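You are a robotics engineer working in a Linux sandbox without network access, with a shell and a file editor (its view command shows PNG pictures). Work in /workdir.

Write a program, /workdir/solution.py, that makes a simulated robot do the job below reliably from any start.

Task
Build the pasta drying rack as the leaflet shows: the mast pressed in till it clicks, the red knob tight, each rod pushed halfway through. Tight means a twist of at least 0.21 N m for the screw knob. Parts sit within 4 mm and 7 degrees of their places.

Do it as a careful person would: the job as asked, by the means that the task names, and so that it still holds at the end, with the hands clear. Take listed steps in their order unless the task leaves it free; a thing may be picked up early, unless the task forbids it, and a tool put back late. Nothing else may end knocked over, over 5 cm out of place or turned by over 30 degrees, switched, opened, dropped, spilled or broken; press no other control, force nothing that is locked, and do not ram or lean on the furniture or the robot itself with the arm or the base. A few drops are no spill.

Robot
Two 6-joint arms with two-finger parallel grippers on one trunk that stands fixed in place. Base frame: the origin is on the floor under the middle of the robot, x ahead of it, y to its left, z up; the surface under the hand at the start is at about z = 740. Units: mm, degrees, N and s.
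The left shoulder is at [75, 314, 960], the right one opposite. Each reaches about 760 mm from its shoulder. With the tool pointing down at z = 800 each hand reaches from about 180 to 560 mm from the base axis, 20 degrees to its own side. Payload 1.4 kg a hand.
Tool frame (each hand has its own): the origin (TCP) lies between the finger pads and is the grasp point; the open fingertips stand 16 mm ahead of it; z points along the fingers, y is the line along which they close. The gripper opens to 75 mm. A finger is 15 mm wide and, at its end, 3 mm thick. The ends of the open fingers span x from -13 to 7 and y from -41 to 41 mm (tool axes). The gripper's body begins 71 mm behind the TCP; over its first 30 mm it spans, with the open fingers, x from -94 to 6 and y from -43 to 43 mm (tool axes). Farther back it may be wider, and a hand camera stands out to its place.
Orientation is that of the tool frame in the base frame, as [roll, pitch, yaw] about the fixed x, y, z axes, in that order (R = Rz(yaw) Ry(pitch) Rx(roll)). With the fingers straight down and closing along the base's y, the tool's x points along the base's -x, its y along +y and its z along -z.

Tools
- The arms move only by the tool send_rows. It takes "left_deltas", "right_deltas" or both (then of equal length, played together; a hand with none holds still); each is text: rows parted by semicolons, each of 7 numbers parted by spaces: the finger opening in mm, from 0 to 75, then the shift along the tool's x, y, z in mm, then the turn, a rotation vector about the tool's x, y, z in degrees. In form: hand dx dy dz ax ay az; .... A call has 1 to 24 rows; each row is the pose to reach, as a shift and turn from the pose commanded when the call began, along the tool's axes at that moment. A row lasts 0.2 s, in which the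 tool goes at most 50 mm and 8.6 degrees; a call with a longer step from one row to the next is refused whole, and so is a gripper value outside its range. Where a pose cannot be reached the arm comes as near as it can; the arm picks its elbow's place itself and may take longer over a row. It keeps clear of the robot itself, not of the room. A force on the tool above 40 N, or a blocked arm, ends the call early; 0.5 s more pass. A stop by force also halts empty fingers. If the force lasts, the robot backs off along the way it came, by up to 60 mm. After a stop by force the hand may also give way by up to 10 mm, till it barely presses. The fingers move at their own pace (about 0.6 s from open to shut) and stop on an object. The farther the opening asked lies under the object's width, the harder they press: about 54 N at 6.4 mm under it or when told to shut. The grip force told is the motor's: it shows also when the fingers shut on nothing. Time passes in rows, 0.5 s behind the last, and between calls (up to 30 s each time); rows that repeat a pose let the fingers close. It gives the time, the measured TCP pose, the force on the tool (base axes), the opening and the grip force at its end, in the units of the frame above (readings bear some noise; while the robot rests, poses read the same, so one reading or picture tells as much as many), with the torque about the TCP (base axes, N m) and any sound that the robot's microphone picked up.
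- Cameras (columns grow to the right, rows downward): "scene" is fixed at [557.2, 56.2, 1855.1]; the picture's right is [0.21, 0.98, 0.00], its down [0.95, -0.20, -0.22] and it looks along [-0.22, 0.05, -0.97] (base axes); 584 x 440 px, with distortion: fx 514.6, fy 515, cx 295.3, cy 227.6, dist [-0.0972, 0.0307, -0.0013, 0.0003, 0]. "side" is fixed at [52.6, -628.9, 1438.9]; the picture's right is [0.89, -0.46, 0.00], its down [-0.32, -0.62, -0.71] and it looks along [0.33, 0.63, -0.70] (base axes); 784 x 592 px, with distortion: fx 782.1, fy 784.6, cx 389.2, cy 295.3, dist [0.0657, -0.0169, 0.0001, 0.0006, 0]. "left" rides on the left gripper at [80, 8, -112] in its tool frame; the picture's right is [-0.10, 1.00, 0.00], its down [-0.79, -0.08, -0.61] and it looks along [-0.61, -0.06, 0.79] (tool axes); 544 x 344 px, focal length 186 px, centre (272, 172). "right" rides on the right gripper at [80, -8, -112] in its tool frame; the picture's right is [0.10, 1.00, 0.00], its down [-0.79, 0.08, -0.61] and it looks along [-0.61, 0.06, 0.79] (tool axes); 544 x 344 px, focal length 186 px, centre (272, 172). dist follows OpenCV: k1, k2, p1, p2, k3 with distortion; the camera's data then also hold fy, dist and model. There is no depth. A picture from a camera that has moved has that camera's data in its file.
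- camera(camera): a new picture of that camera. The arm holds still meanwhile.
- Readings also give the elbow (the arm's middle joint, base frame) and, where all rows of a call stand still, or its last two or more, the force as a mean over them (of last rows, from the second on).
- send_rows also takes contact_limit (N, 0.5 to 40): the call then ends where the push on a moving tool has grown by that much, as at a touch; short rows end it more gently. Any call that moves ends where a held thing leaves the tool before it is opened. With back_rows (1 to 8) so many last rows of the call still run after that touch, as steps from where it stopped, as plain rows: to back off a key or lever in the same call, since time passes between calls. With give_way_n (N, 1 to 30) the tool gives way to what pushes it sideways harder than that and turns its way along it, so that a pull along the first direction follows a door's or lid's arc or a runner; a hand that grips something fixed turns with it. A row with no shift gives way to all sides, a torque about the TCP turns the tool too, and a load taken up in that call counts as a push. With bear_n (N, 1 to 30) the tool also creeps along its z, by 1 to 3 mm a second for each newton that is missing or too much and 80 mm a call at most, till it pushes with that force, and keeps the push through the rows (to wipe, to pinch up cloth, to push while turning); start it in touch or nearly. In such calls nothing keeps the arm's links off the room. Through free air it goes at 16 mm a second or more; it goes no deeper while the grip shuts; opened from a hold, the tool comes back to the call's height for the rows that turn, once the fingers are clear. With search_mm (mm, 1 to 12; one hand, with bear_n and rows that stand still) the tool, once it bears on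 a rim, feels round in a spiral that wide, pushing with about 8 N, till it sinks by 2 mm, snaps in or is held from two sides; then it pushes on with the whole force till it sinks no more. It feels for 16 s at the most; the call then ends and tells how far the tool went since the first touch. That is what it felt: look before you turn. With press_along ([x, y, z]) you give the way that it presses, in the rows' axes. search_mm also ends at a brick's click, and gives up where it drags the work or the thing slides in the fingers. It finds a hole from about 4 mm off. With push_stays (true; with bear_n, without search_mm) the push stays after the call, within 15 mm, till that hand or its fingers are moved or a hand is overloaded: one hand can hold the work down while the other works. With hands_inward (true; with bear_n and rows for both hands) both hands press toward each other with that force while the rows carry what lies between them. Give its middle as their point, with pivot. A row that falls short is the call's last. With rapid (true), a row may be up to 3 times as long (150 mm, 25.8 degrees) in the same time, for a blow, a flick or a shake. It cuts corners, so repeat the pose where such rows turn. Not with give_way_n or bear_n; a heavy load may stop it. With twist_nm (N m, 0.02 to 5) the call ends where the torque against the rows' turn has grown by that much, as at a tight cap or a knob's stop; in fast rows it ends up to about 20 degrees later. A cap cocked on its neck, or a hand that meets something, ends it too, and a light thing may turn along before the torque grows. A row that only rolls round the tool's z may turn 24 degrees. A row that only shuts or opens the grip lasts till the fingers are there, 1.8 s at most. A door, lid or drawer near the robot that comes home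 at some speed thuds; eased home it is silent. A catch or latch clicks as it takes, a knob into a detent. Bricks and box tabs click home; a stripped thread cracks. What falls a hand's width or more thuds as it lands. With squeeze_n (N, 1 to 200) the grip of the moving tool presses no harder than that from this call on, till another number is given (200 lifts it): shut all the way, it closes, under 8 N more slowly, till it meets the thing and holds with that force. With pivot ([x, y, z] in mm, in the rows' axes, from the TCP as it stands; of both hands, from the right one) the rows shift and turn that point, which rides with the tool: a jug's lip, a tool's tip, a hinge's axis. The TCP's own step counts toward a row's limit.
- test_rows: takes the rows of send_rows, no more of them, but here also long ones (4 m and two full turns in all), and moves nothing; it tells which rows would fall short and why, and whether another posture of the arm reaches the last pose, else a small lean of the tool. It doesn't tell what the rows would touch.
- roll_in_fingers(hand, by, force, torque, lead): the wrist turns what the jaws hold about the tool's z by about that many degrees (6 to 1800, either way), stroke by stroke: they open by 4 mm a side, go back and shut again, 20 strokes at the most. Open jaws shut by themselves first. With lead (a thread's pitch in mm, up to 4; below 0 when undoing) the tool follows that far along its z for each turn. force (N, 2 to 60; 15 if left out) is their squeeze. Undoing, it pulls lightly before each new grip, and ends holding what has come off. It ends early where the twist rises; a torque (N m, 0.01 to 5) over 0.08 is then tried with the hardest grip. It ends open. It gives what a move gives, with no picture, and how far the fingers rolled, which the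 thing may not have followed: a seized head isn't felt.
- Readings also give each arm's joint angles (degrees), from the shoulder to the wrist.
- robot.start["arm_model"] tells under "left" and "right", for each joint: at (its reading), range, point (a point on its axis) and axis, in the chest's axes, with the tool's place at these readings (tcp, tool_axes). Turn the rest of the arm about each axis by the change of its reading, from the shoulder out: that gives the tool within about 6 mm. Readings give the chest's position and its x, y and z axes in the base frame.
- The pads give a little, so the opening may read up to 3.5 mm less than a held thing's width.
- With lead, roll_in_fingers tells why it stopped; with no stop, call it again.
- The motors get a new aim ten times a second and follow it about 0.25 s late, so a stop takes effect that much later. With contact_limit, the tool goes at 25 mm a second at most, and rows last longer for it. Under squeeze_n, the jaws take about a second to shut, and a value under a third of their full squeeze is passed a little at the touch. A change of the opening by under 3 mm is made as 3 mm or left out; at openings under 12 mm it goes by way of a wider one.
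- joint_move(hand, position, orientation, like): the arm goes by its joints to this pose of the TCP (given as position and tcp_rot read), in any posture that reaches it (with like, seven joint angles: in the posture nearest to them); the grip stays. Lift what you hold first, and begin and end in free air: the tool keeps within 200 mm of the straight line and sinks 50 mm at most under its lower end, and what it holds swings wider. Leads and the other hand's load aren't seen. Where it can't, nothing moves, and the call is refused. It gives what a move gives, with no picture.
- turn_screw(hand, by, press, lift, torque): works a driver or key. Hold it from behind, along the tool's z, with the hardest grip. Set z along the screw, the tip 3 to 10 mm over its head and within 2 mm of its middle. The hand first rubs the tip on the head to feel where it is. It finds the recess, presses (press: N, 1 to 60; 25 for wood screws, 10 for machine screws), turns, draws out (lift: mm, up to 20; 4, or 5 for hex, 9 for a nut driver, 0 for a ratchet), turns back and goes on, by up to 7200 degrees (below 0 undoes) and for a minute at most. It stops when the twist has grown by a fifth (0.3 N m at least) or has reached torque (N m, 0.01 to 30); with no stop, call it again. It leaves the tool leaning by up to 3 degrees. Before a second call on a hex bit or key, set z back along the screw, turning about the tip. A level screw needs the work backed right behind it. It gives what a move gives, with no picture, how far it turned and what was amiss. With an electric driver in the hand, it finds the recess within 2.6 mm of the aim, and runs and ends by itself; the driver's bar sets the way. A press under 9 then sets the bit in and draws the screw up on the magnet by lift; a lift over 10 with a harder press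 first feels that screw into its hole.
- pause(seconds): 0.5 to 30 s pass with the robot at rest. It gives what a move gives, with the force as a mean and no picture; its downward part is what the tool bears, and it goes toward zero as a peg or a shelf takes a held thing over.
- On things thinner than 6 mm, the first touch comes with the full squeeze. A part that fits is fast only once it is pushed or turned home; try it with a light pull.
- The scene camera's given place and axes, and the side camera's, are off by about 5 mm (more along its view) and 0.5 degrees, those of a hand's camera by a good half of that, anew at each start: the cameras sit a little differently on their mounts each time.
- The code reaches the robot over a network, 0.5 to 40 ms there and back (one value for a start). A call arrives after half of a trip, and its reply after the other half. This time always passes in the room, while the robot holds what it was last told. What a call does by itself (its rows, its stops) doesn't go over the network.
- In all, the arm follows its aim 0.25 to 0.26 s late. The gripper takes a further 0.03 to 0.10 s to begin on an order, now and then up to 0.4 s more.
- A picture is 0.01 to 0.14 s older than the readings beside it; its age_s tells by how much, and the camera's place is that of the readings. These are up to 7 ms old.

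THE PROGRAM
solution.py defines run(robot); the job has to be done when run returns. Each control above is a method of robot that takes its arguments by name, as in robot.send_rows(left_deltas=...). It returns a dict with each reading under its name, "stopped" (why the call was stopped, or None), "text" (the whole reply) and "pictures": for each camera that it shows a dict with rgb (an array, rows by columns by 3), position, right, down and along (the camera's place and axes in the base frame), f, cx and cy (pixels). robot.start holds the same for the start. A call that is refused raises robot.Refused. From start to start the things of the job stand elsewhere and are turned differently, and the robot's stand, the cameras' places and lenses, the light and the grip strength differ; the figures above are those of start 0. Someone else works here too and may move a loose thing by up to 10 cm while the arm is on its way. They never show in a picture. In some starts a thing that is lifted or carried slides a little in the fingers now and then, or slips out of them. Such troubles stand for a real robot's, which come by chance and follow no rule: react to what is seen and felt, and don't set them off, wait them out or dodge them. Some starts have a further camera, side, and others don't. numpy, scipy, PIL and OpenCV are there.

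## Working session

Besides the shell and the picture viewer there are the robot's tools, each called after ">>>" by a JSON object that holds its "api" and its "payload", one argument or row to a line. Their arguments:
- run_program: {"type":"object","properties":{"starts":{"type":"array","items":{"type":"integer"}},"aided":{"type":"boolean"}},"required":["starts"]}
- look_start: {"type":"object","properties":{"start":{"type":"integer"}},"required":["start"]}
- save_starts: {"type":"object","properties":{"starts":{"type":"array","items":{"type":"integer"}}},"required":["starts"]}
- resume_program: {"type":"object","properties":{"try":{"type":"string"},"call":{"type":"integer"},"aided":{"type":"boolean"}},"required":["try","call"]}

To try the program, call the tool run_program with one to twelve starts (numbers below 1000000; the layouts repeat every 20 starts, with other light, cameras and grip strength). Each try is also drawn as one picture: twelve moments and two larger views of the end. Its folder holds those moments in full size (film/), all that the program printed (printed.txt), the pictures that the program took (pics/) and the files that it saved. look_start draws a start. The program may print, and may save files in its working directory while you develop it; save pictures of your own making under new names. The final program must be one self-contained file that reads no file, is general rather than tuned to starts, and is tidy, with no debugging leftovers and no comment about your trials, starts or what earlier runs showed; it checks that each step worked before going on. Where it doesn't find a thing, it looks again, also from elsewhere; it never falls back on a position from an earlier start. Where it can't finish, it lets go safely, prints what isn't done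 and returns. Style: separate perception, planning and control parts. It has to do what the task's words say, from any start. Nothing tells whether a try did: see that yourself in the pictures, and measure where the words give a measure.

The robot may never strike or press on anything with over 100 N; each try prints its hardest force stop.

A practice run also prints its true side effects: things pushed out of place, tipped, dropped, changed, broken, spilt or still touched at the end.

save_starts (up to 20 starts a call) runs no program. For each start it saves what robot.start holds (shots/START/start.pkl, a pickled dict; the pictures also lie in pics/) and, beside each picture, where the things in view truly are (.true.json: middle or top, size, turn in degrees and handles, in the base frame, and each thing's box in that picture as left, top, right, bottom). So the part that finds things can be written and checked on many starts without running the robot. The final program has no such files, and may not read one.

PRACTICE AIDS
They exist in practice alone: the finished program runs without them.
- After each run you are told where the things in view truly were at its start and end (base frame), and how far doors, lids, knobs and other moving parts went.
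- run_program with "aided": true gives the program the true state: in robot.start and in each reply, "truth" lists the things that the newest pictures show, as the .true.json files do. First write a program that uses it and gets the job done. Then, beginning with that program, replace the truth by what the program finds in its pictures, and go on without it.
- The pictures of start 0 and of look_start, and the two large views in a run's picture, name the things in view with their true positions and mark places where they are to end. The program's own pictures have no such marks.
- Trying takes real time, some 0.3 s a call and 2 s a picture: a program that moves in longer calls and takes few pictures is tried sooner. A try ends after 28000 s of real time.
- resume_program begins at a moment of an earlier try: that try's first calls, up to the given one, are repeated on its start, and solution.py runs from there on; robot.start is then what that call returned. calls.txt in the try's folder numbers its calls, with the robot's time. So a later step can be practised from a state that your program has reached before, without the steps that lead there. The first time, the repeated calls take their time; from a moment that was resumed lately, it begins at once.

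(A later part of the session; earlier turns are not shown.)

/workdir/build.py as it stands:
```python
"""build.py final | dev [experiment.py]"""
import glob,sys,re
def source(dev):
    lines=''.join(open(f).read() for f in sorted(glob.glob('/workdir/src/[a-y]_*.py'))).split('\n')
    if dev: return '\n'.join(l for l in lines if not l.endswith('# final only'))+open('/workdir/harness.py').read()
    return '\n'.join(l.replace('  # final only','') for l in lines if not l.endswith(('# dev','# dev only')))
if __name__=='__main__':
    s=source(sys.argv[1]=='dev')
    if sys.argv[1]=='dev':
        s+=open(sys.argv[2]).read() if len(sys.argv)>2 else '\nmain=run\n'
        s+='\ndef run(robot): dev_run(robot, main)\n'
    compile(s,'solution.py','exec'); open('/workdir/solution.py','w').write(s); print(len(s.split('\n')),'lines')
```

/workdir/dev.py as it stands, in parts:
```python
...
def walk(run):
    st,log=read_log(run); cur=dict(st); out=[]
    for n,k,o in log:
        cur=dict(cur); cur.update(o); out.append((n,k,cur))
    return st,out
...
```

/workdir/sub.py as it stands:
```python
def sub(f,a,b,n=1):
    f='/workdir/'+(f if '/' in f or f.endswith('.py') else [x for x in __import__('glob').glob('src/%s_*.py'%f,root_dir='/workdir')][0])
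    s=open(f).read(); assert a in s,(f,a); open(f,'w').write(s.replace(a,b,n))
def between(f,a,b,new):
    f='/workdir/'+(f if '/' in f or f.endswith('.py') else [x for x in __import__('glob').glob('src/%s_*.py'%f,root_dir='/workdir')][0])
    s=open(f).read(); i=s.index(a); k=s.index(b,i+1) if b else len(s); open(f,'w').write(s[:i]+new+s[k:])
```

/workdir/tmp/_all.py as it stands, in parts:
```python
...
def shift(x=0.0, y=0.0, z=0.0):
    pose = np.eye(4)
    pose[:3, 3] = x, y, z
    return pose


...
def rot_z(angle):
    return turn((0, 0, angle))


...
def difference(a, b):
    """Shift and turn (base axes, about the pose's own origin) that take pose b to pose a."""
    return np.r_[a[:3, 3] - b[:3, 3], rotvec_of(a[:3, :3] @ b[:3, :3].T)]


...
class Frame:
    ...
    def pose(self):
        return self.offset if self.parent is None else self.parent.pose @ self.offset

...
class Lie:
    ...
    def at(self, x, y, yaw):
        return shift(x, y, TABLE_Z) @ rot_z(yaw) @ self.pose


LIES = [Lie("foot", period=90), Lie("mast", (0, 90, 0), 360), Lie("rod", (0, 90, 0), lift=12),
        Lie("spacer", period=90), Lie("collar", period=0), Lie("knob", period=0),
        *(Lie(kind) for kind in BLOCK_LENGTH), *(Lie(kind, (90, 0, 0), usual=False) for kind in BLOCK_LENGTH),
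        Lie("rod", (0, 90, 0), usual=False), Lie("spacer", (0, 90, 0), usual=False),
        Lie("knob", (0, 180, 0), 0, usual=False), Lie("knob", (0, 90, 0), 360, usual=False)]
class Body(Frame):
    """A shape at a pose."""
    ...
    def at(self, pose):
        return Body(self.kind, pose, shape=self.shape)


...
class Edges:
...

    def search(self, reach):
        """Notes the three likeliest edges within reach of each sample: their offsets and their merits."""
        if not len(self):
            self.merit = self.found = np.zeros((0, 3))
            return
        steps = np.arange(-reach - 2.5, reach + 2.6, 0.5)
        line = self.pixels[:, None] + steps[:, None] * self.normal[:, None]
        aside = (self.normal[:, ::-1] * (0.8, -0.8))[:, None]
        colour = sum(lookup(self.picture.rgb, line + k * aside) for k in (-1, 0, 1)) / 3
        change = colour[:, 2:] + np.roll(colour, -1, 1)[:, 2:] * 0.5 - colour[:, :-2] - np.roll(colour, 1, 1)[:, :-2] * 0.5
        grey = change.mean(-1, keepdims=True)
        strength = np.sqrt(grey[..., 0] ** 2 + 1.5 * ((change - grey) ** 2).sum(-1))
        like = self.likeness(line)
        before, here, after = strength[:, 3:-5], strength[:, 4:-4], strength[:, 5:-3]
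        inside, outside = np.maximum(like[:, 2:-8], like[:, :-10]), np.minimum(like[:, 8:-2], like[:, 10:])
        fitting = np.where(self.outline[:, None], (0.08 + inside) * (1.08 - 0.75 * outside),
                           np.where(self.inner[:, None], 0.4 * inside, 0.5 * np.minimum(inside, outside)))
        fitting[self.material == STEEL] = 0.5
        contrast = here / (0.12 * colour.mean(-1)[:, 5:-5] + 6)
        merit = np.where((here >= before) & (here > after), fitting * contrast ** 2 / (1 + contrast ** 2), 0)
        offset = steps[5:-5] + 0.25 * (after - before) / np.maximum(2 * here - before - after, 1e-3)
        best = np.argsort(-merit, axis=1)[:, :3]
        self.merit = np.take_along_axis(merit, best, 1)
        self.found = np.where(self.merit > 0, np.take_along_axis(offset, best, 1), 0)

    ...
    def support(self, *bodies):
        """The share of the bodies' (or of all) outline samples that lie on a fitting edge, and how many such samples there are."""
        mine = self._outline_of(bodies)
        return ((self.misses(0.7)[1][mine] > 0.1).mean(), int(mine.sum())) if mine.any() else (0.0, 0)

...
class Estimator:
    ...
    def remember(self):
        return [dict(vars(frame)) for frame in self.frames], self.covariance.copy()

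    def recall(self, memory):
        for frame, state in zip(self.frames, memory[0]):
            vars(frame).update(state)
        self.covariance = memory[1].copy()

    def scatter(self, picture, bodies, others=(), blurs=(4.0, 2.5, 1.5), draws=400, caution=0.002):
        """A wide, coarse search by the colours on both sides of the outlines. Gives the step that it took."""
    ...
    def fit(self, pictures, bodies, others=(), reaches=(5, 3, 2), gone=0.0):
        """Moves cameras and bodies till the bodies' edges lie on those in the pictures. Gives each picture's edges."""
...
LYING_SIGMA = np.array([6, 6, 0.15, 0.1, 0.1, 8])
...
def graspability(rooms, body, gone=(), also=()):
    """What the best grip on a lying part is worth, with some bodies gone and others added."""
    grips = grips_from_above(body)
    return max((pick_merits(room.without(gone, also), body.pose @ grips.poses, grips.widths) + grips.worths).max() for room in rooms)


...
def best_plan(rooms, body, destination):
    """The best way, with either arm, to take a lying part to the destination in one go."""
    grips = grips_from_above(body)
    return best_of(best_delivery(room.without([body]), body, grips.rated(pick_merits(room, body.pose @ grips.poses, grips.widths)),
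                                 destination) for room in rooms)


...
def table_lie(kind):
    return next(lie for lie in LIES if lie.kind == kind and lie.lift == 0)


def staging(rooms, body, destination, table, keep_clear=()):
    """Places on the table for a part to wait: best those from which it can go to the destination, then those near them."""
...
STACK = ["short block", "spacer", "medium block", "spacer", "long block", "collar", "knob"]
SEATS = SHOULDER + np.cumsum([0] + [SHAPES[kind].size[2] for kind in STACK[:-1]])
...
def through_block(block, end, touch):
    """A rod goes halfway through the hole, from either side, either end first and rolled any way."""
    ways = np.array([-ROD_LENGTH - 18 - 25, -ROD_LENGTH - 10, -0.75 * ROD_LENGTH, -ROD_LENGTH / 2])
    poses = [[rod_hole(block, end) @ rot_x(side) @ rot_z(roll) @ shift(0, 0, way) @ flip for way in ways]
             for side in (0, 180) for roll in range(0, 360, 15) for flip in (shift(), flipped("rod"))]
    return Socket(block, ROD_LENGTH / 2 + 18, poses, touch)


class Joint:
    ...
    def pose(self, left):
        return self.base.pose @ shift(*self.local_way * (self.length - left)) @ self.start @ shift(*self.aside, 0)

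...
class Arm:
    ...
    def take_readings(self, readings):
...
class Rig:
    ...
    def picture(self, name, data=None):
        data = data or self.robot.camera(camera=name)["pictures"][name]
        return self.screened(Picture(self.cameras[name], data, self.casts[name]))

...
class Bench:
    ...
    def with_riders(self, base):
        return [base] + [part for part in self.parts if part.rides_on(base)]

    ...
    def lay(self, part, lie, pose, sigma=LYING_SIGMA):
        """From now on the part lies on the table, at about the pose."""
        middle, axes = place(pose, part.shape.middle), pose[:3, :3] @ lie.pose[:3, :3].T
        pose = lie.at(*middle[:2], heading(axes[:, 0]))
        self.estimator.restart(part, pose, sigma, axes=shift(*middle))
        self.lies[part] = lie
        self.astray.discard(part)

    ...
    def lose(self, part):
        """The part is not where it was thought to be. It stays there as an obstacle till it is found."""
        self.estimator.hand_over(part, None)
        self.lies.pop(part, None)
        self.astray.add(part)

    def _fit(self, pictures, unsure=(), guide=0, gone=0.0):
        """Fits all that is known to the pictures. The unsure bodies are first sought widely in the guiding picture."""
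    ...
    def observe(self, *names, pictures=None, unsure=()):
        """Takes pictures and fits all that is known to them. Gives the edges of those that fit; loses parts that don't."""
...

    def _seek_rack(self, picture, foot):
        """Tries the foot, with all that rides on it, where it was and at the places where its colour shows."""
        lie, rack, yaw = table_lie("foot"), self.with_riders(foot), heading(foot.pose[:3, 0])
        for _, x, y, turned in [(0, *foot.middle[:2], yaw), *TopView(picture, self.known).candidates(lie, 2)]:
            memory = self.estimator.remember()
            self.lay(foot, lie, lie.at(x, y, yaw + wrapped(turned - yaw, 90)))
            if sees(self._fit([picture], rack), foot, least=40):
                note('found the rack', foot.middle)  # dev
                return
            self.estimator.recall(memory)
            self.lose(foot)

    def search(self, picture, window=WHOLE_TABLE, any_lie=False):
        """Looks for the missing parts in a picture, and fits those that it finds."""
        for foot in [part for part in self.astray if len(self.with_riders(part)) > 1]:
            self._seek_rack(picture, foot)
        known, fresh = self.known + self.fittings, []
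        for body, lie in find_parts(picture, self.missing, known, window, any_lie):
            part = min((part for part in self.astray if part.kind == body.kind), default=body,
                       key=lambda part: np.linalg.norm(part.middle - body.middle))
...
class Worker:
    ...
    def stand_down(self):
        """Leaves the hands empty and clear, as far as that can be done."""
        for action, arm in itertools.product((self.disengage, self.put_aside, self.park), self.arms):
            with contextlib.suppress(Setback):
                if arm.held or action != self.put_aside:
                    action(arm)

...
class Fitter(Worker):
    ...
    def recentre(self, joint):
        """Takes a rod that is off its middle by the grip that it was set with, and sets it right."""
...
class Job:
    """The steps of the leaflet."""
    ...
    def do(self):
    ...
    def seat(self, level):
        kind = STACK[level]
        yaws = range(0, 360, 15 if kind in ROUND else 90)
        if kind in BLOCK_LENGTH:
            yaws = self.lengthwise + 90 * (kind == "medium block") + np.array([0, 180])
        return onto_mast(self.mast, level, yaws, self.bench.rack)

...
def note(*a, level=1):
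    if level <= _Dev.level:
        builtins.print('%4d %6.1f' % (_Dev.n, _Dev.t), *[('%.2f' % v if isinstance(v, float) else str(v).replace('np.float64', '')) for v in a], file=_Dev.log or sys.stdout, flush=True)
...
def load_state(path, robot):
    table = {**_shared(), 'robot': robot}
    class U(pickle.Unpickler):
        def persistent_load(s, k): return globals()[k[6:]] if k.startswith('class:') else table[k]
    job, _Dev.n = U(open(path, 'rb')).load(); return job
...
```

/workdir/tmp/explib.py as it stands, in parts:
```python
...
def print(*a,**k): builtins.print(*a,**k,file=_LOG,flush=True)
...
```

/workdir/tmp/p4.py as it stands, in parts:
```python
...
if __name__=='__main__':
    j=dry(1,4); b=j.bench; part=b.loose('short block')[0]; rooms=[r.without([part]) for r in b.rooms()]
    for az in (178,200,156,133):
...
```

View /workdir/tmp/b.png

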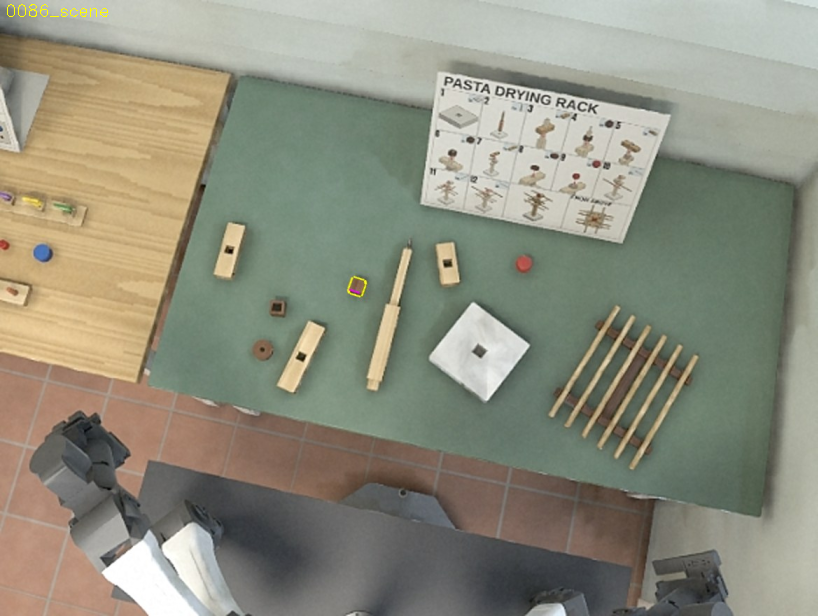

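```bash
cd /workdir && cat > tmp/p8.py <<'E'
from p4 import *
j=load_state('/workdir/runs/025_start5/state_step04.pkl',None); b=j.bench
for p in list(b.lies):
    if p.kind not in ('foot',): b.parts.remove(p); b.lies.pop(p)
rooms=b.rooms()
for lie in LIES:
    if lie.usual: continue
    out=[]
    for yaw in (-10,35,80,125,170):
        part=Body(lie.kind,lie.at(540,230,yaw))
        dest=through_block(Body('short block',j.mast.pose@shift(0,0,SEATS[0])),1,b.rack) if lie.kind=='rod' else j.seat(STACK.index(lie.kind))
        g=graspability(rooms,part); pl=best_plan(rooms,part,dest); st=staging(rooms,part,dest,b.table); det=st and best_plan(rooms,part,st)
        out.append('%.0f/%s/%s'%(g,pl and '%.0f'%pl.score,det and '%.0f'%det.score))
    print(lie.kind,lie.size,out)
E
./py tmp/p8.py; grep -A3 "found spacer" runs/026_start5/log.txt | tail -5 | cut -c1-150
```

```text
short block [84.00 24.00 36.00] ['-0/-13/None', '-0/-13/None', '-1/-11/None', '-0/-13/None', '-0/-13/None']
medium block [112.00 24.00 36.00] ['-0/-4/None', '-0/-5/None', '-1/-5/None', '-0/-5/None', '-0/-4/None']
long block [140.00 24.00 36.00] ['-0/-3/None', '-0/-3/None', '-1/-4/None', '-0/-3/None', '-0/-3/None']
rod [260.00 10.00 10.00] ['-0/-2/-2', '-0/-3/-2', '-1/-3/-3', '-0/-2/-2', '-0/-2/-2']
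spacer [26.00 28.00 28.00] ['-0/-22/None', '-0/-22/None', '-1/-8/-18', '-0/-22/-21', '-0/-22/-21']
knob [31.60 31.60 26.00] ['-0/None/None', '-0/None/None', '-0/None/None', '-0/None/None', '-0/None/None']
knob [26.00 31.60 31.60] ['-0/-6/None', '-0/-5/None', '-1/-3/-15', '-0/None/-9', '-0/None/-9']
--
  86  163.1 found spacer [582.02 145.49 754.00] False
  86  163.1   pic 0086_scene sup 1.00/46 
  86  163.1 after [582.05 145.58 754.00] -28.35 -0.00 True -114.00
  89  167.0 END cpu 18 real 359
```

```bash
cd /workdir && cat > tmp/v9.py <<'E'
from dev import *
import time
Dev.pics=False
for run,step in (('025_start3','14'),('025_start4','17'),('025_start2','08')):
    st,log=walk(run)
    j=load_state(f'/workdir/runs/{run}/state_step{step}.pkl',None); n0=Dev.n
    n=[k for k in range(n0,len(log)) if log[k][0]=='camera' and log[k][1]['camera']=='scene'][0]; o=log[n][2]
    for dx,dy,dyaw in ((0,0,0),(8,-5,6),(40,30,15),(-20,80,-30)):
        j=load_state(f'/workdir/runs/{run}/state_step{step}.pkl',None); b=j.bench; w=j.fitter
        w.rig.readings.update(o)
        for a in w.arms: a.take_readings(o)
        foot=j.foot; p0=foot.pose.copy()
        b.lay(foot,table_lie('foot'),shift(dx,dy,0)@foot.pose@rot_z(dyaw),LYING_SIGMA/8)
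        pic=w.rig.picture('scene',o['pictures']['scene']); t=time.process_time()
        Dev.level=0; found=b.observe(pictures=[pic]); lost=foot in b.astray; s1=found and found[0].support(*b.with_riders(foot))
        if not lost and dx>10: b.lose(foot)
        b.search(pic,any_lie=True)
        print(run,(dx,dy,dyaw),'lost',lost,s1,'now',foot in b.lies,difference(foot.pose,p0).round(1),'cpu %.1f'%(time.process_time()-t))
E
./py tmp/v9.py
```

```text
025_start3 (0, 0, 0) lost False (np.float64(0.9050632911392406), 474) now True [-0.70 -0.60 -0.30 -0.10 0.20 -2.50] cpu 0.2
025_start3 (8, -5, 6) lost False (np.float64(0.9029535864978903), 474) now True [-2.60 -3.00 -0.30 -0.10 0.20 -2.70] cpu 0.8
025_start3 (40, 30, 15) lost True (0.0, 0) now False [40.00 30.00 -0.30 -0.10 0.20 15.00] cpu 1.4
025_start3 (-20, 80, -30) lost True (0.0, 0) now False [-20.00 80.00 -0.30 -0.00 0.20 -30.00] cpu 1.5
025_start4 (0, 0, 0) lost False (np.float64(0.9233983286908078), 718) now True [-0.10 0.30 -0.50 0.00 0.10 -0.10] cpu 0.2
025_start4 (8, -5, 6) lost False (np.float64(0.9261838440111421), 718) now True [6.10 -3.00 -0.50 0.00 0.10 0.20] cpu 0.1
025_start4 (40, 30, 15) lost False [] now False [40.00 30.00 -0.50 0.00 0.10 15.00] cpu 1.5
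025_start4 (-20, 80, -30) lost False [] now True [-20.00 80.00 -0.50 0.00 0.10 -30.00] cpu 0.7
025_start2 (0, 0, 0) lost False (np.float64(0.9492063492063492), 315) now True [0.00 -0.10 -0.20 0.00 0.00 0.20] cpu 1.1
025_start2 (8, -5, 6) lost False (np.float64(0.9492063492063492), 315) now True [6.40 -3.80 -0.20 0.00 0.00 0.80] cpu 1.0
025_start2 (40, 30, 15) lost False (np.float64(0.9492063492063492), 315) now True [4.00 0.50 -0.20 -0.00 -0.00 0.40] cpu 2.5
025_start2 (-20, 80, -30) lost True (0.0, 0) now False [-20.00 80.00 -0.20 0.10 0.00 -30.00] cpu 2.2
```

```bash
cd /workdir && cat > tmp/ed33.py <<'E'
from sub import *
between('i','    def _seek_rack','    def search(self','''    def _seek_rack(self, picture, foot):
        """Tries the foot, with all that rides on it, where it was and at places round about."""
        estimator, rack, start = self.estimator, self.with_riders(foot), foot.pose
        memory, best = estimator.remember(), (0.75, None)
        for x, y, yaw in [(0, 0, 0), *itertools.product((0, -60, 60), (0, -60, 60), (0, -25, 25))]:
            self.lay(foot, table_lie("foot"), shift(x, y, 0) @ start @ rot_z(yaw), LYING_SIGMA * (3, 3, 1, 1, 1, 1))
            gone = estimator.scatter(picture, [foot], rack, (10, 6, 4)) + estimator.scatter(picture, rack, self.known)
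            share, count = estimator.fit([picture], rack, self.known, gone=gone)[0].support()
            best = max(best, (share * (count > 80), foot.pose), key=lambda trial: trial[0])
            estimator.recall(memory)
            if best[0] > 0.88:
                break
        self.lose(foot)
        if best[1] is not None:
            self.lay(foot, table_lie("foot"), best[1])
            self._fit([picture])
            note('found the rack', foot.middle, best[0])  # dev

''')
sub('tmp/v9.py','if not lost and dx>10','if not lost and abs(dx)>10')
E
python3 tmp/ed33.py; ./py tmp/v9.py
```

```text
025_start3 (0, 0, 0) lost False (np.float64(0.9050632911392406), 474) now True [-0.70 -0.60 -0.30 -0.10 0.20 -2.50] cpu 0.2
025_start3 (8, -5, 6) lost False (np.float64(0.9029535864978903), 474) now True [-2.60 -3.00 -0.30 -0.10 0.20 -2.70] cpu 0.8
025_start3 (40, 30, 15) lost True (0.0, 0) now True [-3.30 -2.50 -0.30 -0.00 0.10 -2.80] cpu 1.1
025_start3 (-20, 80, -30) lost True (0.0, 0) now True [-3.30 -2.50 -0.30 -0.00 0.10 -2.80] cpu 1.3
025_start4 (0, 0, 0) lost False (np.float64(0.9233983286908078), 718) now True [-0.10 0.30 -0.50 0.00 0.10 -0.10] cpu 0.2
025_start4 (8, -5, 6) lost False (np.float64(0.9261838440111421), 718) now True [6.10 -3.00 -0.50 0.00 0.10 0.20] cpu 0.2
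025_start4 (40, 30, 15) lost False [] now True [-0.10 0.90 -0.50 -0.00 -0.00 -0.10] cpu 1.4
025_start4 (-20, 80, -30) lost False [] now True [-0.20 0.90 -0.50 -0.00 -0.00 -0.10] cpu 1.3
025_start2 (0, 0, 0) lost False (np.float64(0.9492063492063492), 315) now True [0.00 -0.10 -0.20 0.00 0.00 0.20] cpu 1.0
025_start2 (8, -5, 6) lost False (np.float64(0.9492063492063492), 315) now True [6.40 -3.80 -0.20 0.00 0.00 0.80] cpu 0.8
025_start2 (40, 30, 15) lost False (np.float64(0.9492063492063492), 315) now True [4.00 0.50 -0.20 -0.10 -0.00 0.40] cpu 1.9
025_start2 (-20, 80, -30) lost True (0.0, 0) now True [0.50 -0.80 -0.20 -0.10 -0.10 0.20] cpu 1.4
```

```bash
cd /workdir && cat > tmp/e31.py <<'E'
def main(robot):
    j = Job(robot); j.do()
    k = int(os.getcwd().split('start')[-1])
    if k % 2 and getattr(j, 'done', 0) == 19:
        joint = j.rods[k // 2 % 6]; note('TEST recentre', k // 2 % 6)
        try: j.fitter.recentre(joint)
        except Setback as e: note('SETBACK test', e)
        j.fitter.stand_down()
E
python3 build.py dev tmp/e31.py
```

```text
3093 lines
```

>>> {"api": "run_program", "payload": {
  "starts": [66,67,68,69,70,71,72,73,74,75,76,77]
}}

```text
start 66: the program ran to its end; ended at 1409 s after 924 calls; force stops 0; side effects: none; picture: runs/027_start66/film.png
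truly, at the start (base frame, mm): marble foot middle [583.0, -31.0, 755.0], turned 2.0 degrees; short cross block middle [454.0, -120.0, 752.0], turned -115.0 degrees; drying rod middle [522.0, -267.0, 757.0], turned -70.0 degrees; drying rod middle [534.0, -301.0, 757.0], turned -70.0 degrees; square spacer middle [342.0, 282.0, 753.0], turned 167.0 degrees; medium cross block middle [542.0, 242.0, 752.0], turned 7.0 degrees; drying rod middle [546.0, -335.0, 757.0], turned -70.0 degrees; drying rod middle [559.0, -368.0, 757.0], turned -70.0 degrees; square spacer middle [463.0, 386.0, 753.0], turned 53.0 degrees; long cross block middle [576.0, 415.0, 752.0], turned -167.0 degrees; drying rod middle [571.0, -402.0, 757.0], turned -70.0 degrees; drying rod middle [584.0, -436.0, 757.0], turned -70.0 degrees; round collar middle [625.0, 153.0, 744.0], turned -14.0 degrees; rack mast middle [500.0, 92.0, 754.0], turned -91.0 degrees; screw knob middle [417.0, -19.0, 753.0], turned -175.0 degrees; rod rest middle [553.0, -352.0, 749.0], turned -70.0 degrees
truly, at the end (base frame, mm): marble foot middle [398.0, 40.0, 755.0], turned 5.0 degrees; short cross block middle [397.0, 39.0, 932.0], turned 94.0 degrees; drying rod middle [397.0, 96.0, 1031.0], turned -88.0 degrees; drying rod middle [399.0, 12.0, 931.0], turned -86.0 degrees; square spacer middle [398.0, 40.0, 1007.0], turned 92.0 degrees; medium cross block middle [398.0, 40.0, 982.0], turned 3.0 degrees; drying rod middle [399.0, -16.0, 1031.0], turned -89.0 degrees; drying rod middle [440.0, 41.0, 981.0], turned 3.0 degrees; square spacer middle [398.0, 40.0, 957.0], turned 3.0 degrees; long cross block middle [398.0, 40.0, 1031.0], turned 92.0 degrees; drying rod middle [356.0, 36.0, 981.0], turned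 3.0 degrees; drying rod middle [395.0, 68.0, 931.0], turned -86.0 degrees; round collar middle [398.0, 39.0, 1048.0], turned -53.0 degrees; rack mast middle [398.0, 40.0, 910.0], turned -175.0 degrees; screw knob middle [398.0, 40.0, 1065.0], turned -63.0 degrees
The rack is built.

start 67: the program ran to its end; ended at 550 s after 326 calls; force stops 0; side effects: none; picture: runs/027_start67/film.png
truly, at the start (base frame, mm): marble foot middle [381.0, -48.0, 755.0], turned -178.0 degrees; short cross block middle [363.0, 208.0, 752.0], turned -4.0 degrees; drying rod middle [415.0, -260.0, 757.0], turned -103.0 degrees; drying rod middle [407.0, -295.0, 757.0], turned -103.0 degrees; square spacer middle [360.0, 448.0, 753.0], turned -85.0 degrees; medium cross block middle [618.0, 222.0, 752.0], turned 12.0 degrees; drying rod middle [399.0, -330.0, 757.0], turned -103.0 degrees; drying rod middle [391.0, -365.0, 757.0], turned -103.0 degrees; square spacer middle [240.0, 226.0, 753.0], turned 127.0 degrees; long cross block middle [464.0, 329.0, 752.0], turned 4.0 degrees; drying rod middle [383.0, -400.0, 757.0], turned -103.0 degrees; drying rod middle [375.0, -436.0, 757.0], turned -103.0 degrees; round collar middle [258.0, 304.0, 744.0], turned 16.0 degrees; rack mast middle [341.0, 104.0, 754.0], turned -96.0 degrees; screw knob middle [221.0, -27.0, 753.0], turned -45.0 degrees; rod rest middle [395.0, -348.0, 749.0], turned -103.0 degrees
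truly, at the end (base frame, mm): marble foot middle [355.0, 14.0, 755.0], turned -179.0 degrees; short cross block middle [356.0, 14.0, 932.0], turned -89.0 degrees; drying rod middle [415.0, -260.0, 757.0], turned -103.0 degrees; drying rod middle [407.0, -295.0, 757.0], turned -103.0 degrees; square spacer middle [355.0, 15.0, 957.0], turned -179.0 degrees; medium cross block middle [356.0, 14.0, 982.0], turned 1.0 degrees; drying rod middle [399.0, -330.0, 757.0], turned -103.0 degrees; drying rod middle [391.0, -365.0, 757.0], turned -103.0 degrees; square spacer middle [240.0, 226.0, 753.0], turned 127.0 degrees; long cross block middle [464.0, 329.0, 752.0], turned 4.0 degrees; drying rod middle [383.0, -400.0, 757.0], turned -103.0 degrees; drying rod middle [375.0, -436.0, 757.0], turned -103.0 degrees; round collar middle [258.0, 304.0, 744.0], turned 16.0 degrees; rack mast middle [355.0, 14.0, 910.0], turned -89.0 degrees; rod rest middle [395.0, -348.0, 749.0], turned -103.0 degrees
Not done: put the spacer on; put the long block on; put the collar on; set the knob on; tighten the knob; push rod 1 through the short block; push rod 2 through the short block; push rod 1 through the medium block; push rod 2 through the medium block; push rod 1 through the long block; push rod 2 through the long block; see that the rods are halfway through

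start 68: the program ran to its end; ended at 2025 s after 1625 calls; force stops 0; side effects: pr spacer is still touched; picture: runs/027_start68/film.png
truly, at the start (base frame, mm): marble foot middle [447.0, 33.0, 755.0], turned 106.0 degrees; short cross block middle [540.0, 393.0, 752.0], turned -50.0 degrees; drying rod middle [372.0, -104.0, 757.0], turned -80.0 degrees; drying rod middle [379.0, -139.0, 757.0], turned -80.0 degrees; square spacer middle [197.0, 327.0, 753.0], turned -23.0 degrees; medium cross block middle [419.0, 325.0, 752.0], turned 14.0 degrees; drying rod middle [385.0, -174.0, 757.0], turned -80.0 degrees; drying rod middle [392.0, -210.0, 757.0], turned -80.0 degrees; square spacer middle [622.0, 208.0, 753.0], turned 93.0 degrees; long cross block middle [271.0, 299.0, 752.0], turned -99.0 degrees; drying rod middle [399.0, -245.0, 757.0], turned -80.0 degrees; drying rod middle [405.0, -281.0, 757.0], turned -80.0 degrees; round collar middle [347.0, 460.0, 744.0], turned -110.0 degrees; rack mast middle [354.0, 162.0, 754.0], turned -94.0 degrees; screw knob middle [278.0, -10.0, 753.0], turned 138.0 degrees; rod rest middle [389.0, -192.0, 749.0], turned -80.0 degrees
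truly, at the end (base frame, mm): marble foot middle [403.0, 43.0, 755.0], turned 97.0 degrees; short cross block middle [403.0, 43.0, 932.0], turned -83.0 degrees; drying rod middle [372.0, -104.0, 757.0], turned -80.0 degrees; drying rod middle [379.0, -139.0, 757.0], turned -80.0 degrees; square spacer middle [242.0, 309.0, 1043.0], turned -1.0 degrees; medium cross block middle [403.0, 42.0, 982.0], turned 7.0 degrees; drying rod middle [385.0, -174.0, 757.0], turned -80.0 degrees; drying rod middle [392.0, -210.0, 757.0], turned -80.0 degrees; square spacer middle [403.0, 42.0, 957.0], turned 7.0 degrees; long cross block middle [271.0, 299.0, 752.0], turned -99.0 degrees; drying rod middle [399.0, -245.0, 757.0], turned -80.0 degrees; drying rod middle [405.0, -281.0, 757.0], turned -80.0 degrees; round collar middle [347.0, 460.0, 744.0], turned -110.0 degrees; rack mast middle [403.0, 43.0, 910.0], turned -83.0 degrees; screw knob middle [278.0, -10.0, 753.0], turned 138.0 degrees; rod rest middle [389.0, -192.0, 749.0], turned -80.0 degrees
Not done: put the spacer on; put the long block on; put the collar on; set the knob on; tighten the knob; push rod 1 through the short block; push rod 2 through the short block; push rod 1 through the medium block; push rod 2 through the medium block; push rod 1 through the long block; push rod 2 through the long block; see that the rods are halfway through

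start 69: the program ran to its end; ended at 1313 s after 860 calls; force stops 0; side effects: none; picture: runs/027_start69/film.png
truly, at the start (base frame, mm): marble foot middle [488.0, -90.0, 755.0], turned 10.0 degrees; short cross block middle [593.0, 419.0, 752.0], turned -139.0 degrees; drying rod middle [547.0, -261.0, 757.0], turned -92.0 degrees; drying rod middle [545.0, -297.0, 757.0], turned -92.0 degrees; square spacer middle [730.0, 254.0, 753.0], turned 57.0 degrees; medium cross block middle [467.0, 216.0, 752.0], turned 10.0 degrees; drying rod middle [544.0, -333.0, 757.0], turned -92.0 degrees; drying rod middle [543.0, -369.0, 757.0], turned -92.0 degrees; square spacer middle [605.0, 165.0, 753.0], turned 135.0 degrees; long cross block middle [391.0, 352.0, 752.0], turned -80.0 degrees; drying rod middle [541.0, -405.0, 757.0], turned -92.0 degrees; drying rod middle [540.0, -441.0, 757.0], turned -92.0 degrees; round collar middle [350.0, -43.0, 744.0], turned -126.0 degrees; rack mast middle [514.0, 102.0, 754.0], turned -90.0 degrees; screw knob middle [532.0, 51.0, 753.0], turned -3.0 degrees; rod rest middle [543.0, -351.0, 749.0], turned -92.0 degrees
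truly, at the end (base frame, mm): marble foot middle [384.0, -7.0, 755.0], turned -4.0 degrees; short cross block middle [384.0, -7.0, 932.0], turned 86.0 degrees; drying rod middle [426.0, -11.0, 981.0], turned -6.0 degrees; drying rod middle [393.0, 48.0, 1031.0], turned -98.0 degrees; square spacer middle [384.0, -7.0, 1007.0], turned -7.0 degrees; medium cross block middle [384.0, -6.0, 982.0], turned -6.0 degrees; drying rod middle [381.0, -35.0, 931.0], turned -94.0 degrees; drying rod middle [376.0, -62.0, 1031.0], turned -98.0 degrees; square spacer middle [384.0, -7.0, 957.0], turned -4.0 degrees; long cross block middle [384.0, -7.0, 1031.0], turned -98.0 degrees; drying rod middle [342.0, -4.0, 981.0], turned -6.0 degrees; drying rod middle [386.0, 21.0, 931.0], turned -94.0 degrees; round collar middle [384.0, -7.0, 1048.0], turned -115.0 degrees; rack mast middle [384.0, -7.0, 910.0], turned -94.0 degrees; screw knob middle [384.0, -7.0, 1065.0], turned -162.0 degrees
The rack is built.

start 70: the program ran to its end; ended at 1332 s after 845 calls; force stops 0; side effects: none; picture: runs/027_start70/film.png
truly, at the start (base frame, mm): marble foot middle [470.0, 76.0, 755.0], turned -101.0 degrees; short cross block middle [397.0, 549.0, 752.0], turned 72.0 degrees; drying rod middle [385.0, -144.0, 757.0], turned -96.0 degrees; drying rod middle [381.0, -180.0, 757.0], turned -96.0 degrees; square spacer middle [358.0, 446.0, 753.0], turned -173.0 degrees; medium cross block middle [321.0, 53.0, 752.0], turned 87.0 degrees; drying rod middle [377.0, -216.0, 757.0], turned -96.0 degrees; drying rod middle [373.0, -251.0, 757.0], turned -96.0 degrees; square spacer middle [585.0, 402.0, 753.0], turned 94.0 degrees; long cross block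 middle [331.0, 305.0, 752.0], turned 135.0 degrees; drying rod middle [369.0, -287.0, 757.0], turned -96.0 degrees; drying rod middle [365.0, -323.0, 757.0], turned -96.0 degrees; round collar middle [581.0, 286.0, 744.0], turned 39.0 degrees; rack mast middle [414.0, 202.0, 754.0], turned -90.0 degrees; screw knob middle [541.0, -64.0, 753.0], turned -101.0 degrees; rod rest middle [375.0, -234.0, 749.0], turned -96.0 degrees
truly, at the end (base frame, mm): marble foot middle [373.0, 44.0, 755.0], turned -91.0 degrees; short cross block middle [373.0, 43.0, 932.0], turned -91.0 degrees; drying rod middle [331.0, 47.0, 981.0], turned 178.0 degrees; drying rod middle [374.0, 71.0, 931.0], turned -91.0 degrees; square spacer middle [373.0, 43.0, 1007.0], turned 177.0 degrees; medium cross block middle [373.0, 43.0, 982.0], turned 178.0 degrees; drying rod middle [377.0, 100.0, 1031.0], turned 86.0 degrees; drying rod middle [370.0, -12.0, 1031.0], turned -94.0 degrees; square spacer middle [373.0, 43.0, 957.0], turned 89.0 degrees; long cross block middle [373.0, 44.0, 1031.0], turned 86.0 degrees; drying rod middle [373.0, 15.0, 931.0], turned -91.0 degrees; drying rod middle [415.0, 41.0, 981.0], turned -2.0 degrees; round collar middle [373.0, 44.0, 1048.0], turned 13.0 degrees; rack mast middle [373.0, 44.0, 910.0], turned -91.0 degrees; screw knob middle [373.0, 44.0, 1065.0], turned 112.0 degrees; rod rest middle [375.0, -233.0, 749.0], turned -96.0 degrees
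The rack is built.

start 71: the program ran to its end; ended at 1316 s after 924 calls; force stops 0; side effects: none; picture: runs/027_start71/film.png
truly, at the start (base frame, mm): marble foot middle [598.0, -76.0, 755.0], turned -37.0 degrees; short cross block middle [527.0, 136.0, 752.0], turned 7.0 degrees; drying rod middle [467.0, -270.0, 757.0], turned -69.0 degrees; drying rod middle [480.0, -304.0, 757.0], turned -69.0 degrees; square spacer middle [526.0, 253.0, 753.0], turned 131.0 degrees; medium cross block middle [697.0, 266.0, 752.0], turned -81.0 degrees; drying rod middle [492.0, -338.0, 757.0], turned -69.0 degrees; drying rod middle [505.0, -372.0, 757.0], turned -69.0 degrees; square spacer middle [551.0, 196.0, 753.0], turned 86.0 degrees; long cross block middle [405.0, 205.0, 752.0], turned -87.0 degrees; drying rod middle [517.0, -405.0, 757.0], turned -69.0 degrees; drying rod middle [530.0, -439.0, 757.0], turned -69.0 degrees; round collar middle [627.0, 335.0, 744.0], turned 100.0 degrees; rack mast middle [519.0, 62.0, 754.0], turned -89.0 degrees; screw knob middle [416.0, -75.0, 753.0], turned -3.0 degrees; rod rest middle [498.0, -355.0, 749.0], turned -69.0 degrees
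truly, at the end (base frame, mm): marble foot middle [408.0, 38.0, 755.0], turned -81.0 degrees; short cross block middle [408.0, 38.0, 932.0], turned -80.0 degrees; drying rod middle [399.0, 93.0, 1031.0], turned -81.0 degrees; drying rod middle [366.0, 30.0, 981.0], turned 9.0 degrees; square spacer middle [407.0, 38.0, 957.0], turned 98.0 degrees; medium cross block middle [408.0, 38.0, 982.0], turned 9.0 degrees; drying rod middle [418.0, -18.0, 1031.0], turned -81.0 degrees; drying rod middle [450.0, 43.0, 981.0], turned 9.0 degrees; square spacer middle [408.0, 38.0, 1007.0], turned 9.0 degrees; long cross block middle [408.0, 38.0, 1032.0], turned -81.0 degrees; drying rod middle [402.0, 65.0, 931.0], turned -80.0 degrees; drying rod middle [412.0, 10.0, 931.0], turned -80.0 degrees; round collar middle [408.0, 37.0, 1048.0], turned 104.0 degrees; rack mast middle [408.0, 38.0, 910.0], turned -81.0 degrees; screw knob middle [408.0, 38.0, 1066.0], turned 82.0 degrees; rod rest middle [499.0, -356.0, 749.0], turned -70.0 degrees
The rack is built.

start 72: the program ran to its end; ended at 1411 s after 939 calls; force stops 0; side effects: none; picture: runs/027_start72/film.png
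truly, at the start (base frame, mm): marble foot middle [531.0, -51.0, 755.0], turned 174.0 degrees; short cross block middle [689.0, 61.0, 752.0], turned 3.0 degrees; drying rod middle [517.0, -171.0, 757.0], turned -91.0 degrees; drying rod middle [516.0, -207.0, 757.0], turned -91.0 degrees; square spacer middle [552.0, 251.0, 753.0], turned 72.0 degrees; medium cross block middle [545.0, 90.0, 752.0], turned -169.0 degrees; drying rod middle [516.0, -243.0, 757.0], turned -91.0 degrees; drying rod middle [515.0, -279.0, 757.0], turned -91.0 degrees; square spacer middle [444.0, 288.0, 753.0], turned 80.0 degrees; long cross block middle [491.0, 496.0, 752.0], turned 160.0 degrees; drying rod middle [515.0, -315.0, 757.0], turned -91.0 degrees; drying rod middle [514.0, -351.0, 757.0], turned -91.0 degrees; round collar middle [545.0, 388.0, 744.0], turned 21.0 degrees; rack mast middle [547.0, 182.0, 754.0], turned -83.0 degrees; screw knob middle [405.0, -47.0, 753.0], turned 84.0 degrees; rod rest middle [516.0, -261.0, 749.0], turned -91.0 degrees
truly, at the end (base frame, mm): marble foot middle [407.0, 60.0, 755.0], turned -169.0 degrees; short cross block middle [407.0, 60.0, 932.0], turned -79.0 degrees; drying rod middle [402.0, 87.0, 931.0], turned -79.0 degrees; drying rod middle [414.0, 33.0, 931.0], turned -79.0 degrees; square spacer middle [407.0, 60.0, 957.0], turned 11.0 degrees; medium cross block middle [407.0, 60.0, 982.0], turned -169.0 degrees; drying rod middle [448.0, 66.0, 981.0], turned 11.0 degrees; drying rod middle [418.0, 5.0, 1031.0], turned -79.0 degrees; square spacer middle [407.0, 60.0, 1007.0], turned 11.0 degrees; long cross block middle [407.0, 60.0, 1032.0], turned 101.0 degrees; drying rod middle [396.0, 115.0, 1031.0], turned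 -79.0 degrees; drying rod middle [366.0, 51.0, 981.0], turned 11.0 degrees; round collar middle [406.0, 60.0, 1048.0], turned -118.0 degrees; rack mast middle [407.0, 60.0, 910.0], turned -168.0 degrees; screw knob middle [407.0, 60.0, 1066.0], turned 77.0 degrees; rod rest middle [516.0, -261.0, 749.0], turned -91.0 degrees
The rack is built.

start 73: the program ran to its end; ended at 1636 s after 1213 calls; force stops 0; side effects: none; picture: runs/027_start73/film.png
truly, at the start (base frame, mm): marble foot middle [375.0, -97.0, 755.0], turned -5.0 degrees; short cross block middle [388.0, 128.0, 752.0], turned -77.0 degrees; drying rod middle [337.0, -303.0, 757.0], turned -62.0 degrees; drying rod middle [354.0, -335.0, 757.0], turned -62.0 degrees; square spacer middle [336.0, 279.0, 753.0], turned -144.0 degrees; medium cross block middle [223.0, 156.0, 752.0], turned 67.0 degrees; drying rod middle [370.0, -366.0, 757.0], turned -62.0 degrees; drying rod middle [387.0, -398.0, 757.0], turned -62.0 degrees; square spacer middle [573.0, 219.0, 753.0], turned -144.0 degrees; long cross block middle [320.0, 390.0, 752.0], turned -77.0 degrees; drying rod middle [404.0, -430.0, 757.0], turned -62.0 degrees; drying rod middle [421.0, -462.0, 757.0], turned -62.0 degrees; round collar middle [471.0, 138.0, 744.0], turned -22.0 degrees; rack mast middle [394.0, 19.0, 754.0], turned -88.0 degrees; screw knob middle [245.0, -177.0, 753.0], turned 21.0 degrees; rod rest middle [379.0, -382.0, 749.0], turned -62.0 degrees
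truly, at the end (base frame, mm): marble foot middle [330.0, -30.0, 755.0], turned -11.0 degrees; short cross block middle [329.0, -31.0, 932.0], turned -101.0 degrees; drying rod middle [335.0, -3.0, 931.0], turned -101.0 degrees; drying rod middle [325.0, -58.0, 931.0], turned -101.0 degrees; square spacer middle [330.0, -30.0, 1007.0], turned -102.0 degrees; medium cross block middle [330.0, -30.0, 982.0], turned 169.0 degrees; drying rod middle [341.0, 25.0, 1031.0], turned -102.0 degrees; drying rod middle [288.0, -24.0, 981.0], turned -11.0 degrees; square spacer middle [330.0, -31.0, 957.0], turned 168.0 degrees; long cross block middle [330.0, -30.0, 1032.0], turned 78.0 degrees; drying rod middle [318.0, -85.0, 1031.0], turned -102.0 degrees; drying rod middle [370.0, -40.0, 981.0], turned -11.0 degrees; round collar middle [329.0, -30.0, 1048.0], turned -65.0 degrees; rack mast middle [330.0, -30.0, 910.0], turned -100.0 degrees; screw knob middle [330.0, -30.0, 1066.0], turned -68.0 degrees; rod rest middle [379.0, -384.0, 749.0], turned -62.0 degrees
Not done: see that the rods are halfway through

start 74: the program ran to its end; ended at 622 s after 302 calls; force stops 0; side effects: none; picture: runs/027_start74/film.png
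truly, at the start (base frame, mm): marble foot middle [364.0, 63.0, 755.0], turned 10.0 degrees; short cross block middle [383.0, 373.0, 752.0], turned -130.0 degrees; drying rod middle [341.0, -126.0, 757.0], turned -71.0 degrees; drying rod middle [353.0, -160.0, 757.0], turned -71.0 degrees; square spacer middle [411.0, 243.0, 753.0], turned -54.0 degrees; medium cross block middle [524.0, 392.0, 752.0], turned 158.0 degrees; drying rod middle [365.0, -194.0, 757.0], turned -71.0 degrees; drying rod middle [377.0, -228.0, 757.0], turned -71.0 degrees; square spacer middle [221.0, 413.0, 753.0], turned 86.0 degrees; long cross block middle [275.0, 303.0, 752.0], turned -101.0 degrees; drying rod middle [388.0, -262.0, 757.0], turned -71.0 degrees; drying rod middle [400.0, -296.0, 757.0], turned -71.0 degrees; round collar middle [289.0, 575.0, 744.0], turned 171.0 degrees; rack mast middle [329.0, 186.0, 754.0], turned -92.0 degrees; screw knob middle [194.0, -6.0, 753.0], turned -100.0 degrees; rod rest middle [371.0, -211.0, 749.0], turned -71.0 degrees
truly, at the end (base frame, mm): marble foot middle [357.0, 321.0, 812.0], turned 156.0 degrees; short cross block middle [419.0, 421.0, 752.0], turned -151.0 degrees; drying rod middle [341.0, -126.0, 757.0], turned -71.0 degrees; drying rod middle [353.0, -160.0, 757.0], turned -71.0 degrees; square spacer middle [453.0, 481.0, 753.0], turned -92.0 degrees; medium cross block middle [524.0, 392.0, 752.0], turned 158.0 degrees; drying rod middle [365.0, -194.0, 757.0], turned -71.0 degrees; drying rod middle [377.0, -228.0, 757.0], turned -71.0 degrees; square spacer middle [221.0, 413.0, 753.0], turned 86.0 degrees; long cross block middle [275.0, 303.0, 752.0], turned -101.0 degrees; drying rod middle [388.0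, -262.0, 757.0], turned -71.0 degrees; drying rod middle [400.0, -296.0, 757.0], turned -71.0 degrees; round collar middle [289.0, 575.0, 744.0], turned 171.0 degrees; rack mast middle [495.0, 261.0, 778.0], turned -114.0 degrees; screw knob middle [512.0, 309.0, 753.0], turned -99.0 degrees
Not done: press the mast in; set the rack within reach; put the short block on; put the spacer on; put the medium block on; put the spacer on; put the long block on; put the collar on; set the knob on; tighten the knob; push rod 1 through the short block; push rod 2 through the short block; push rod 1 through the medium block; push rod 2 through the medium block; push rod 1 through the long block; push rod 2 through the long block; see that the rods are halfway through

start 75: the program ran to its end; ended at 1297 s after 845 calls; force stops 0; side effects: none; picture: runs/027_start75/film.png
truly, at the start (base frame, mm): marble foot middle [539.0, -101.0, 755.0], turned 48.0 degrees; short cross block middle [507.0, 374.0, 752.0], turned -82.0 degrees; drying rod middle [487.0, -269.0, 757.0], turned -78.0 degrees; drying rod middle [494.0, -304.0, 757.0], turned -78.0 degrees; square spacer middle [288.0, 207.0, 753.0], turned -61.0 degrees; medium cross block middle [533.0, 253.0, 752.0], turned 34.0 degrees; drying rod middle [501.0, -339.0, 757.0], turned -78.0 degrees; drying rod middle [509.0, -374.0, 757.0], turned -78.0 degrees; square spacer middle [399.0, 312.0, 753.0], turned -142.0 degrees; long cross block middle [385.0, 158.0, 752.0], turned 55.0 degrees; drying rod middle [516.0, -410.0, 757.0], turned -78.0 degrees; drying rod middle [523.0, -445.0, 757.0], turned -78.0 degrees; round collar middle [559.0, 112.0, 744.0], turned 56.0 degrees;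 rack mast middle [435.0, 44.0, 754.0], turned -94.0 degrees; screw knob middle [397.0, -164.0, 753.0], turned -3.0 degrees; rod rest middle [505.0, -357.0, 749.0], turned -78.0 degrees
truly, at the end (base frame, mm): marble foot middle [328.0, 4.0, 755.0], turned 81.0 degrees; short cross block middle [328.0, 4.0, 932.0], turned 80.0 degrees; drying rod middle [333.0, 31.0, 931.0], turned -100.0 degrees; drying rod middle [343.0, 59.0, 1031.0], turned -102.0 degrees; square spacer middle [328.0, 4.0, 1007.0], turned -102.0 degrees; medium cross block middle [328.0, 5.0, 982.0], turned -11.0 degrees; drying rod middle [324.0, -24.0, 931.0], turned -100.0 degrees; drying rod middle [370.0, -4.0, 981.0], turned -11.0 degrees; square spacer middle [328.0, 5.0, 957.0], turned 170.0 degrees; long cross block middle [328.0, 4.0, 1031.0], turned 78.0 degrees; drying rod middle [315.0, -50.0, 1031.0], turned -102.0 degrees; drying rod middle [287.0, 11.0, 981.0], turned -11.0 degrees; round collar middle [328.0, 4.0, 1048.0], turned -10.0 degrees; rack mast middle [328.0, 4.0, 910.0], turned -99.0 degrees; screw knob middle [328.0, 4.0, 1065.0], turned -167.0 degrees
The rack is built.

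start 76: the program ran to its end; ended at 1384 s after 980 calls; force stops 0; side effects: none; picture: runs/027_start76/film.png
truly, at the start (base frame, mm): marble foot middle [477.0, -34.0, 755.0], turned -123.0 degrees; short cross block middle [355.0, 171.0, 752.0], turned 74.0 degrees; drying rod middle [456.0, -252.0, 757.0], turned -62.0 degrees; drying rod middle [473.0, -283.0, 757.0], turned -62.0 degrees; square spacer middle [497.0, 227.0, 753.0], turned 84.0 degrees; medium cross block middle [756.0, 265.0, 752.0], turned 165.0 degrees; drying rod middle [490.0, -315.0, 757.0], turned -62.0 degrees; drying rod middle [506.0, -347.0, 757.0], turned -62.0 degrees; square spacer middle [472.0, 320.0, 753.0], turned 160.0 degrees; long cross block middle [486.0, 449.0, 752.0], turned 16.0 degrees; drying rod middle [523.0, -379.0, 757.0], turned -62.0 degrees; drying rod middle [540.0, -411.0, 757.0], turned -62.0 degrees; round collar middle [594.0, 365.0, 744.0], turned -94.0 degrees; rack mast middle [569.0, 134.0, 754.0], turned -85.0 degrees; screw knob middle [630.0, 21.0, 753.0], turned -108.0 degrees; rod rest middle [498.0, -331.0, 749.0], turned -62.0 degrees
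truly, at the end (base frame, mm): marble foot middle [395.0, 42.0, 755.0], turned -84.0 degrees; short cross block middle [395.0, 42.0, 932.0], turned 96.0 degrees; drying rod middle [399.0, 14.0, 931.0], turned -84.0 degrees; drying rod middle [353.0, 38.0, 981.0], turned 5.0 degrees; square spacer middle [394.0, 42.0, 957.0], turned 6.0 degrees; medium cross block middle [395.0, 42.0, 982.0], turned -175.0 degrees; drying rod middle [391.0, 98.0, 1031.0], turned -85.0 degrees; drying rod middle [400.0, -14.0, 1031.0], turned -85.0 degrees; square spacer middle [395.0, 42.0, 1007.0], turned 6.0 degrees; long cross block middle [395.0, 42.0, 1032.0], turned -85.0 degrees; drying rod middle [437.0, 45.0, 981.0], turned 5.0 degrees; drying rod middle [393.0, 70.0, 931.0], turned -84.0 degrees; round collar middle [395.0, 42.0, 1048.0], turned 148.0 degrees; rack mast middle [395.0, 42.0, 910.0], turned -85.0 degrees; screw knob middle [395.0, 42.0, 1066.0], turned -118.0 degrees; rod rest middle [501.0, -336.0, 749.0], turned -62.0 degrees
The rack is built.

start 77: the program ran to its end; ended at 1380 s after 898 calls; force stops 0; side effects: none; picture: runs/027_start77/film.png
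truly, at the start (base frame, mm): marble foot middle [356.0, 77.0, 755.0], turned -119.0 degrees; short cross block middle [492.0, 337.0, 752.0], turned -89.0 degrees; drying rod middle [366.0, -86.0, 757.0], turned -105.0 degrees; drying rod middle [356.0, -121.0, 757.0], turned -105.0 degrees; square spacer middle [463.0, 458.0, 753.0], turned -11.0 degrees; medium cross block middle [601.0, 388.0, 752.0], turned -157.0 degrees; drying rod middle [347.0, -155.0, 757.0], turned -105.0 degrees; drying rod middle [337.0, -190.0, 757.0], turned -105.0 degrees; square spacer middle [401.0, 263.0, 753.0], turned 142.0 degrees; long cross block middle [309.0, 426.0, 752.0], turned -41.0 degrees; drying rod middle [328.0, -225.0, 757.0], turned -105.0 degrees; drying rod middle [318.0, -260.0, 757.0], turned -105.0 degrees; round collar middle [420.0, 552.0, 744.0], turned 7.0 degrees; rack mast middle [377.0, 207.0, 754.0], turned -90.0 degrees; screw knob middle [496.0, 125.0, 753.0], turned -120.0 degrees; rod rest middle [342.0, -173.0, 749.0], turned -105.0 degrees
truly, at the end (base frame, mm): marble foot middle [364.0, 44.0, 755.0], turned -86.0 degrees; short cross block middle [365.0, 44.0, 932.0], turned 95.0 degrees; drying rod middle [367.0, -12.0, 1031.0], turned -86.0 degrees; drying rod middle [367.0, 16.0, 931.0], turned -85.0 degrees; square spacer middle [364.0, 44.0, 957.0], turned 4.0 degrees; medium cross block middle [365.0, 44.0, 982.0], turned -176.0 degrees; drying rod middle [363.0, 72.0, 931.0], turned -85.0 degrees; drying rod middle [361.0, 100.0, 1031.0], turned 94.0 degrees; square spacer middle [365.0, 44.0, 1007.0], turned 94.0 degrees; long cross block middle [364.0, 44.0, 1032.0], turned -86.0 degrees; drying rod middle [323.0, 40.0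, 981.0], turned 4.0 degrees; drying rod middle [406.0, 46.0, 981.0], turned -176.0 degrees; round collar middle [365.0, 44.0, 1048.0], turned -21.0 degrees; rack mast middle [364.0, 44.0, 910.0], turned -176.0 degrees; screw knob middle [364.0, 44.0, 1066.0], turned -92.0 degrees
The rack is built.
```

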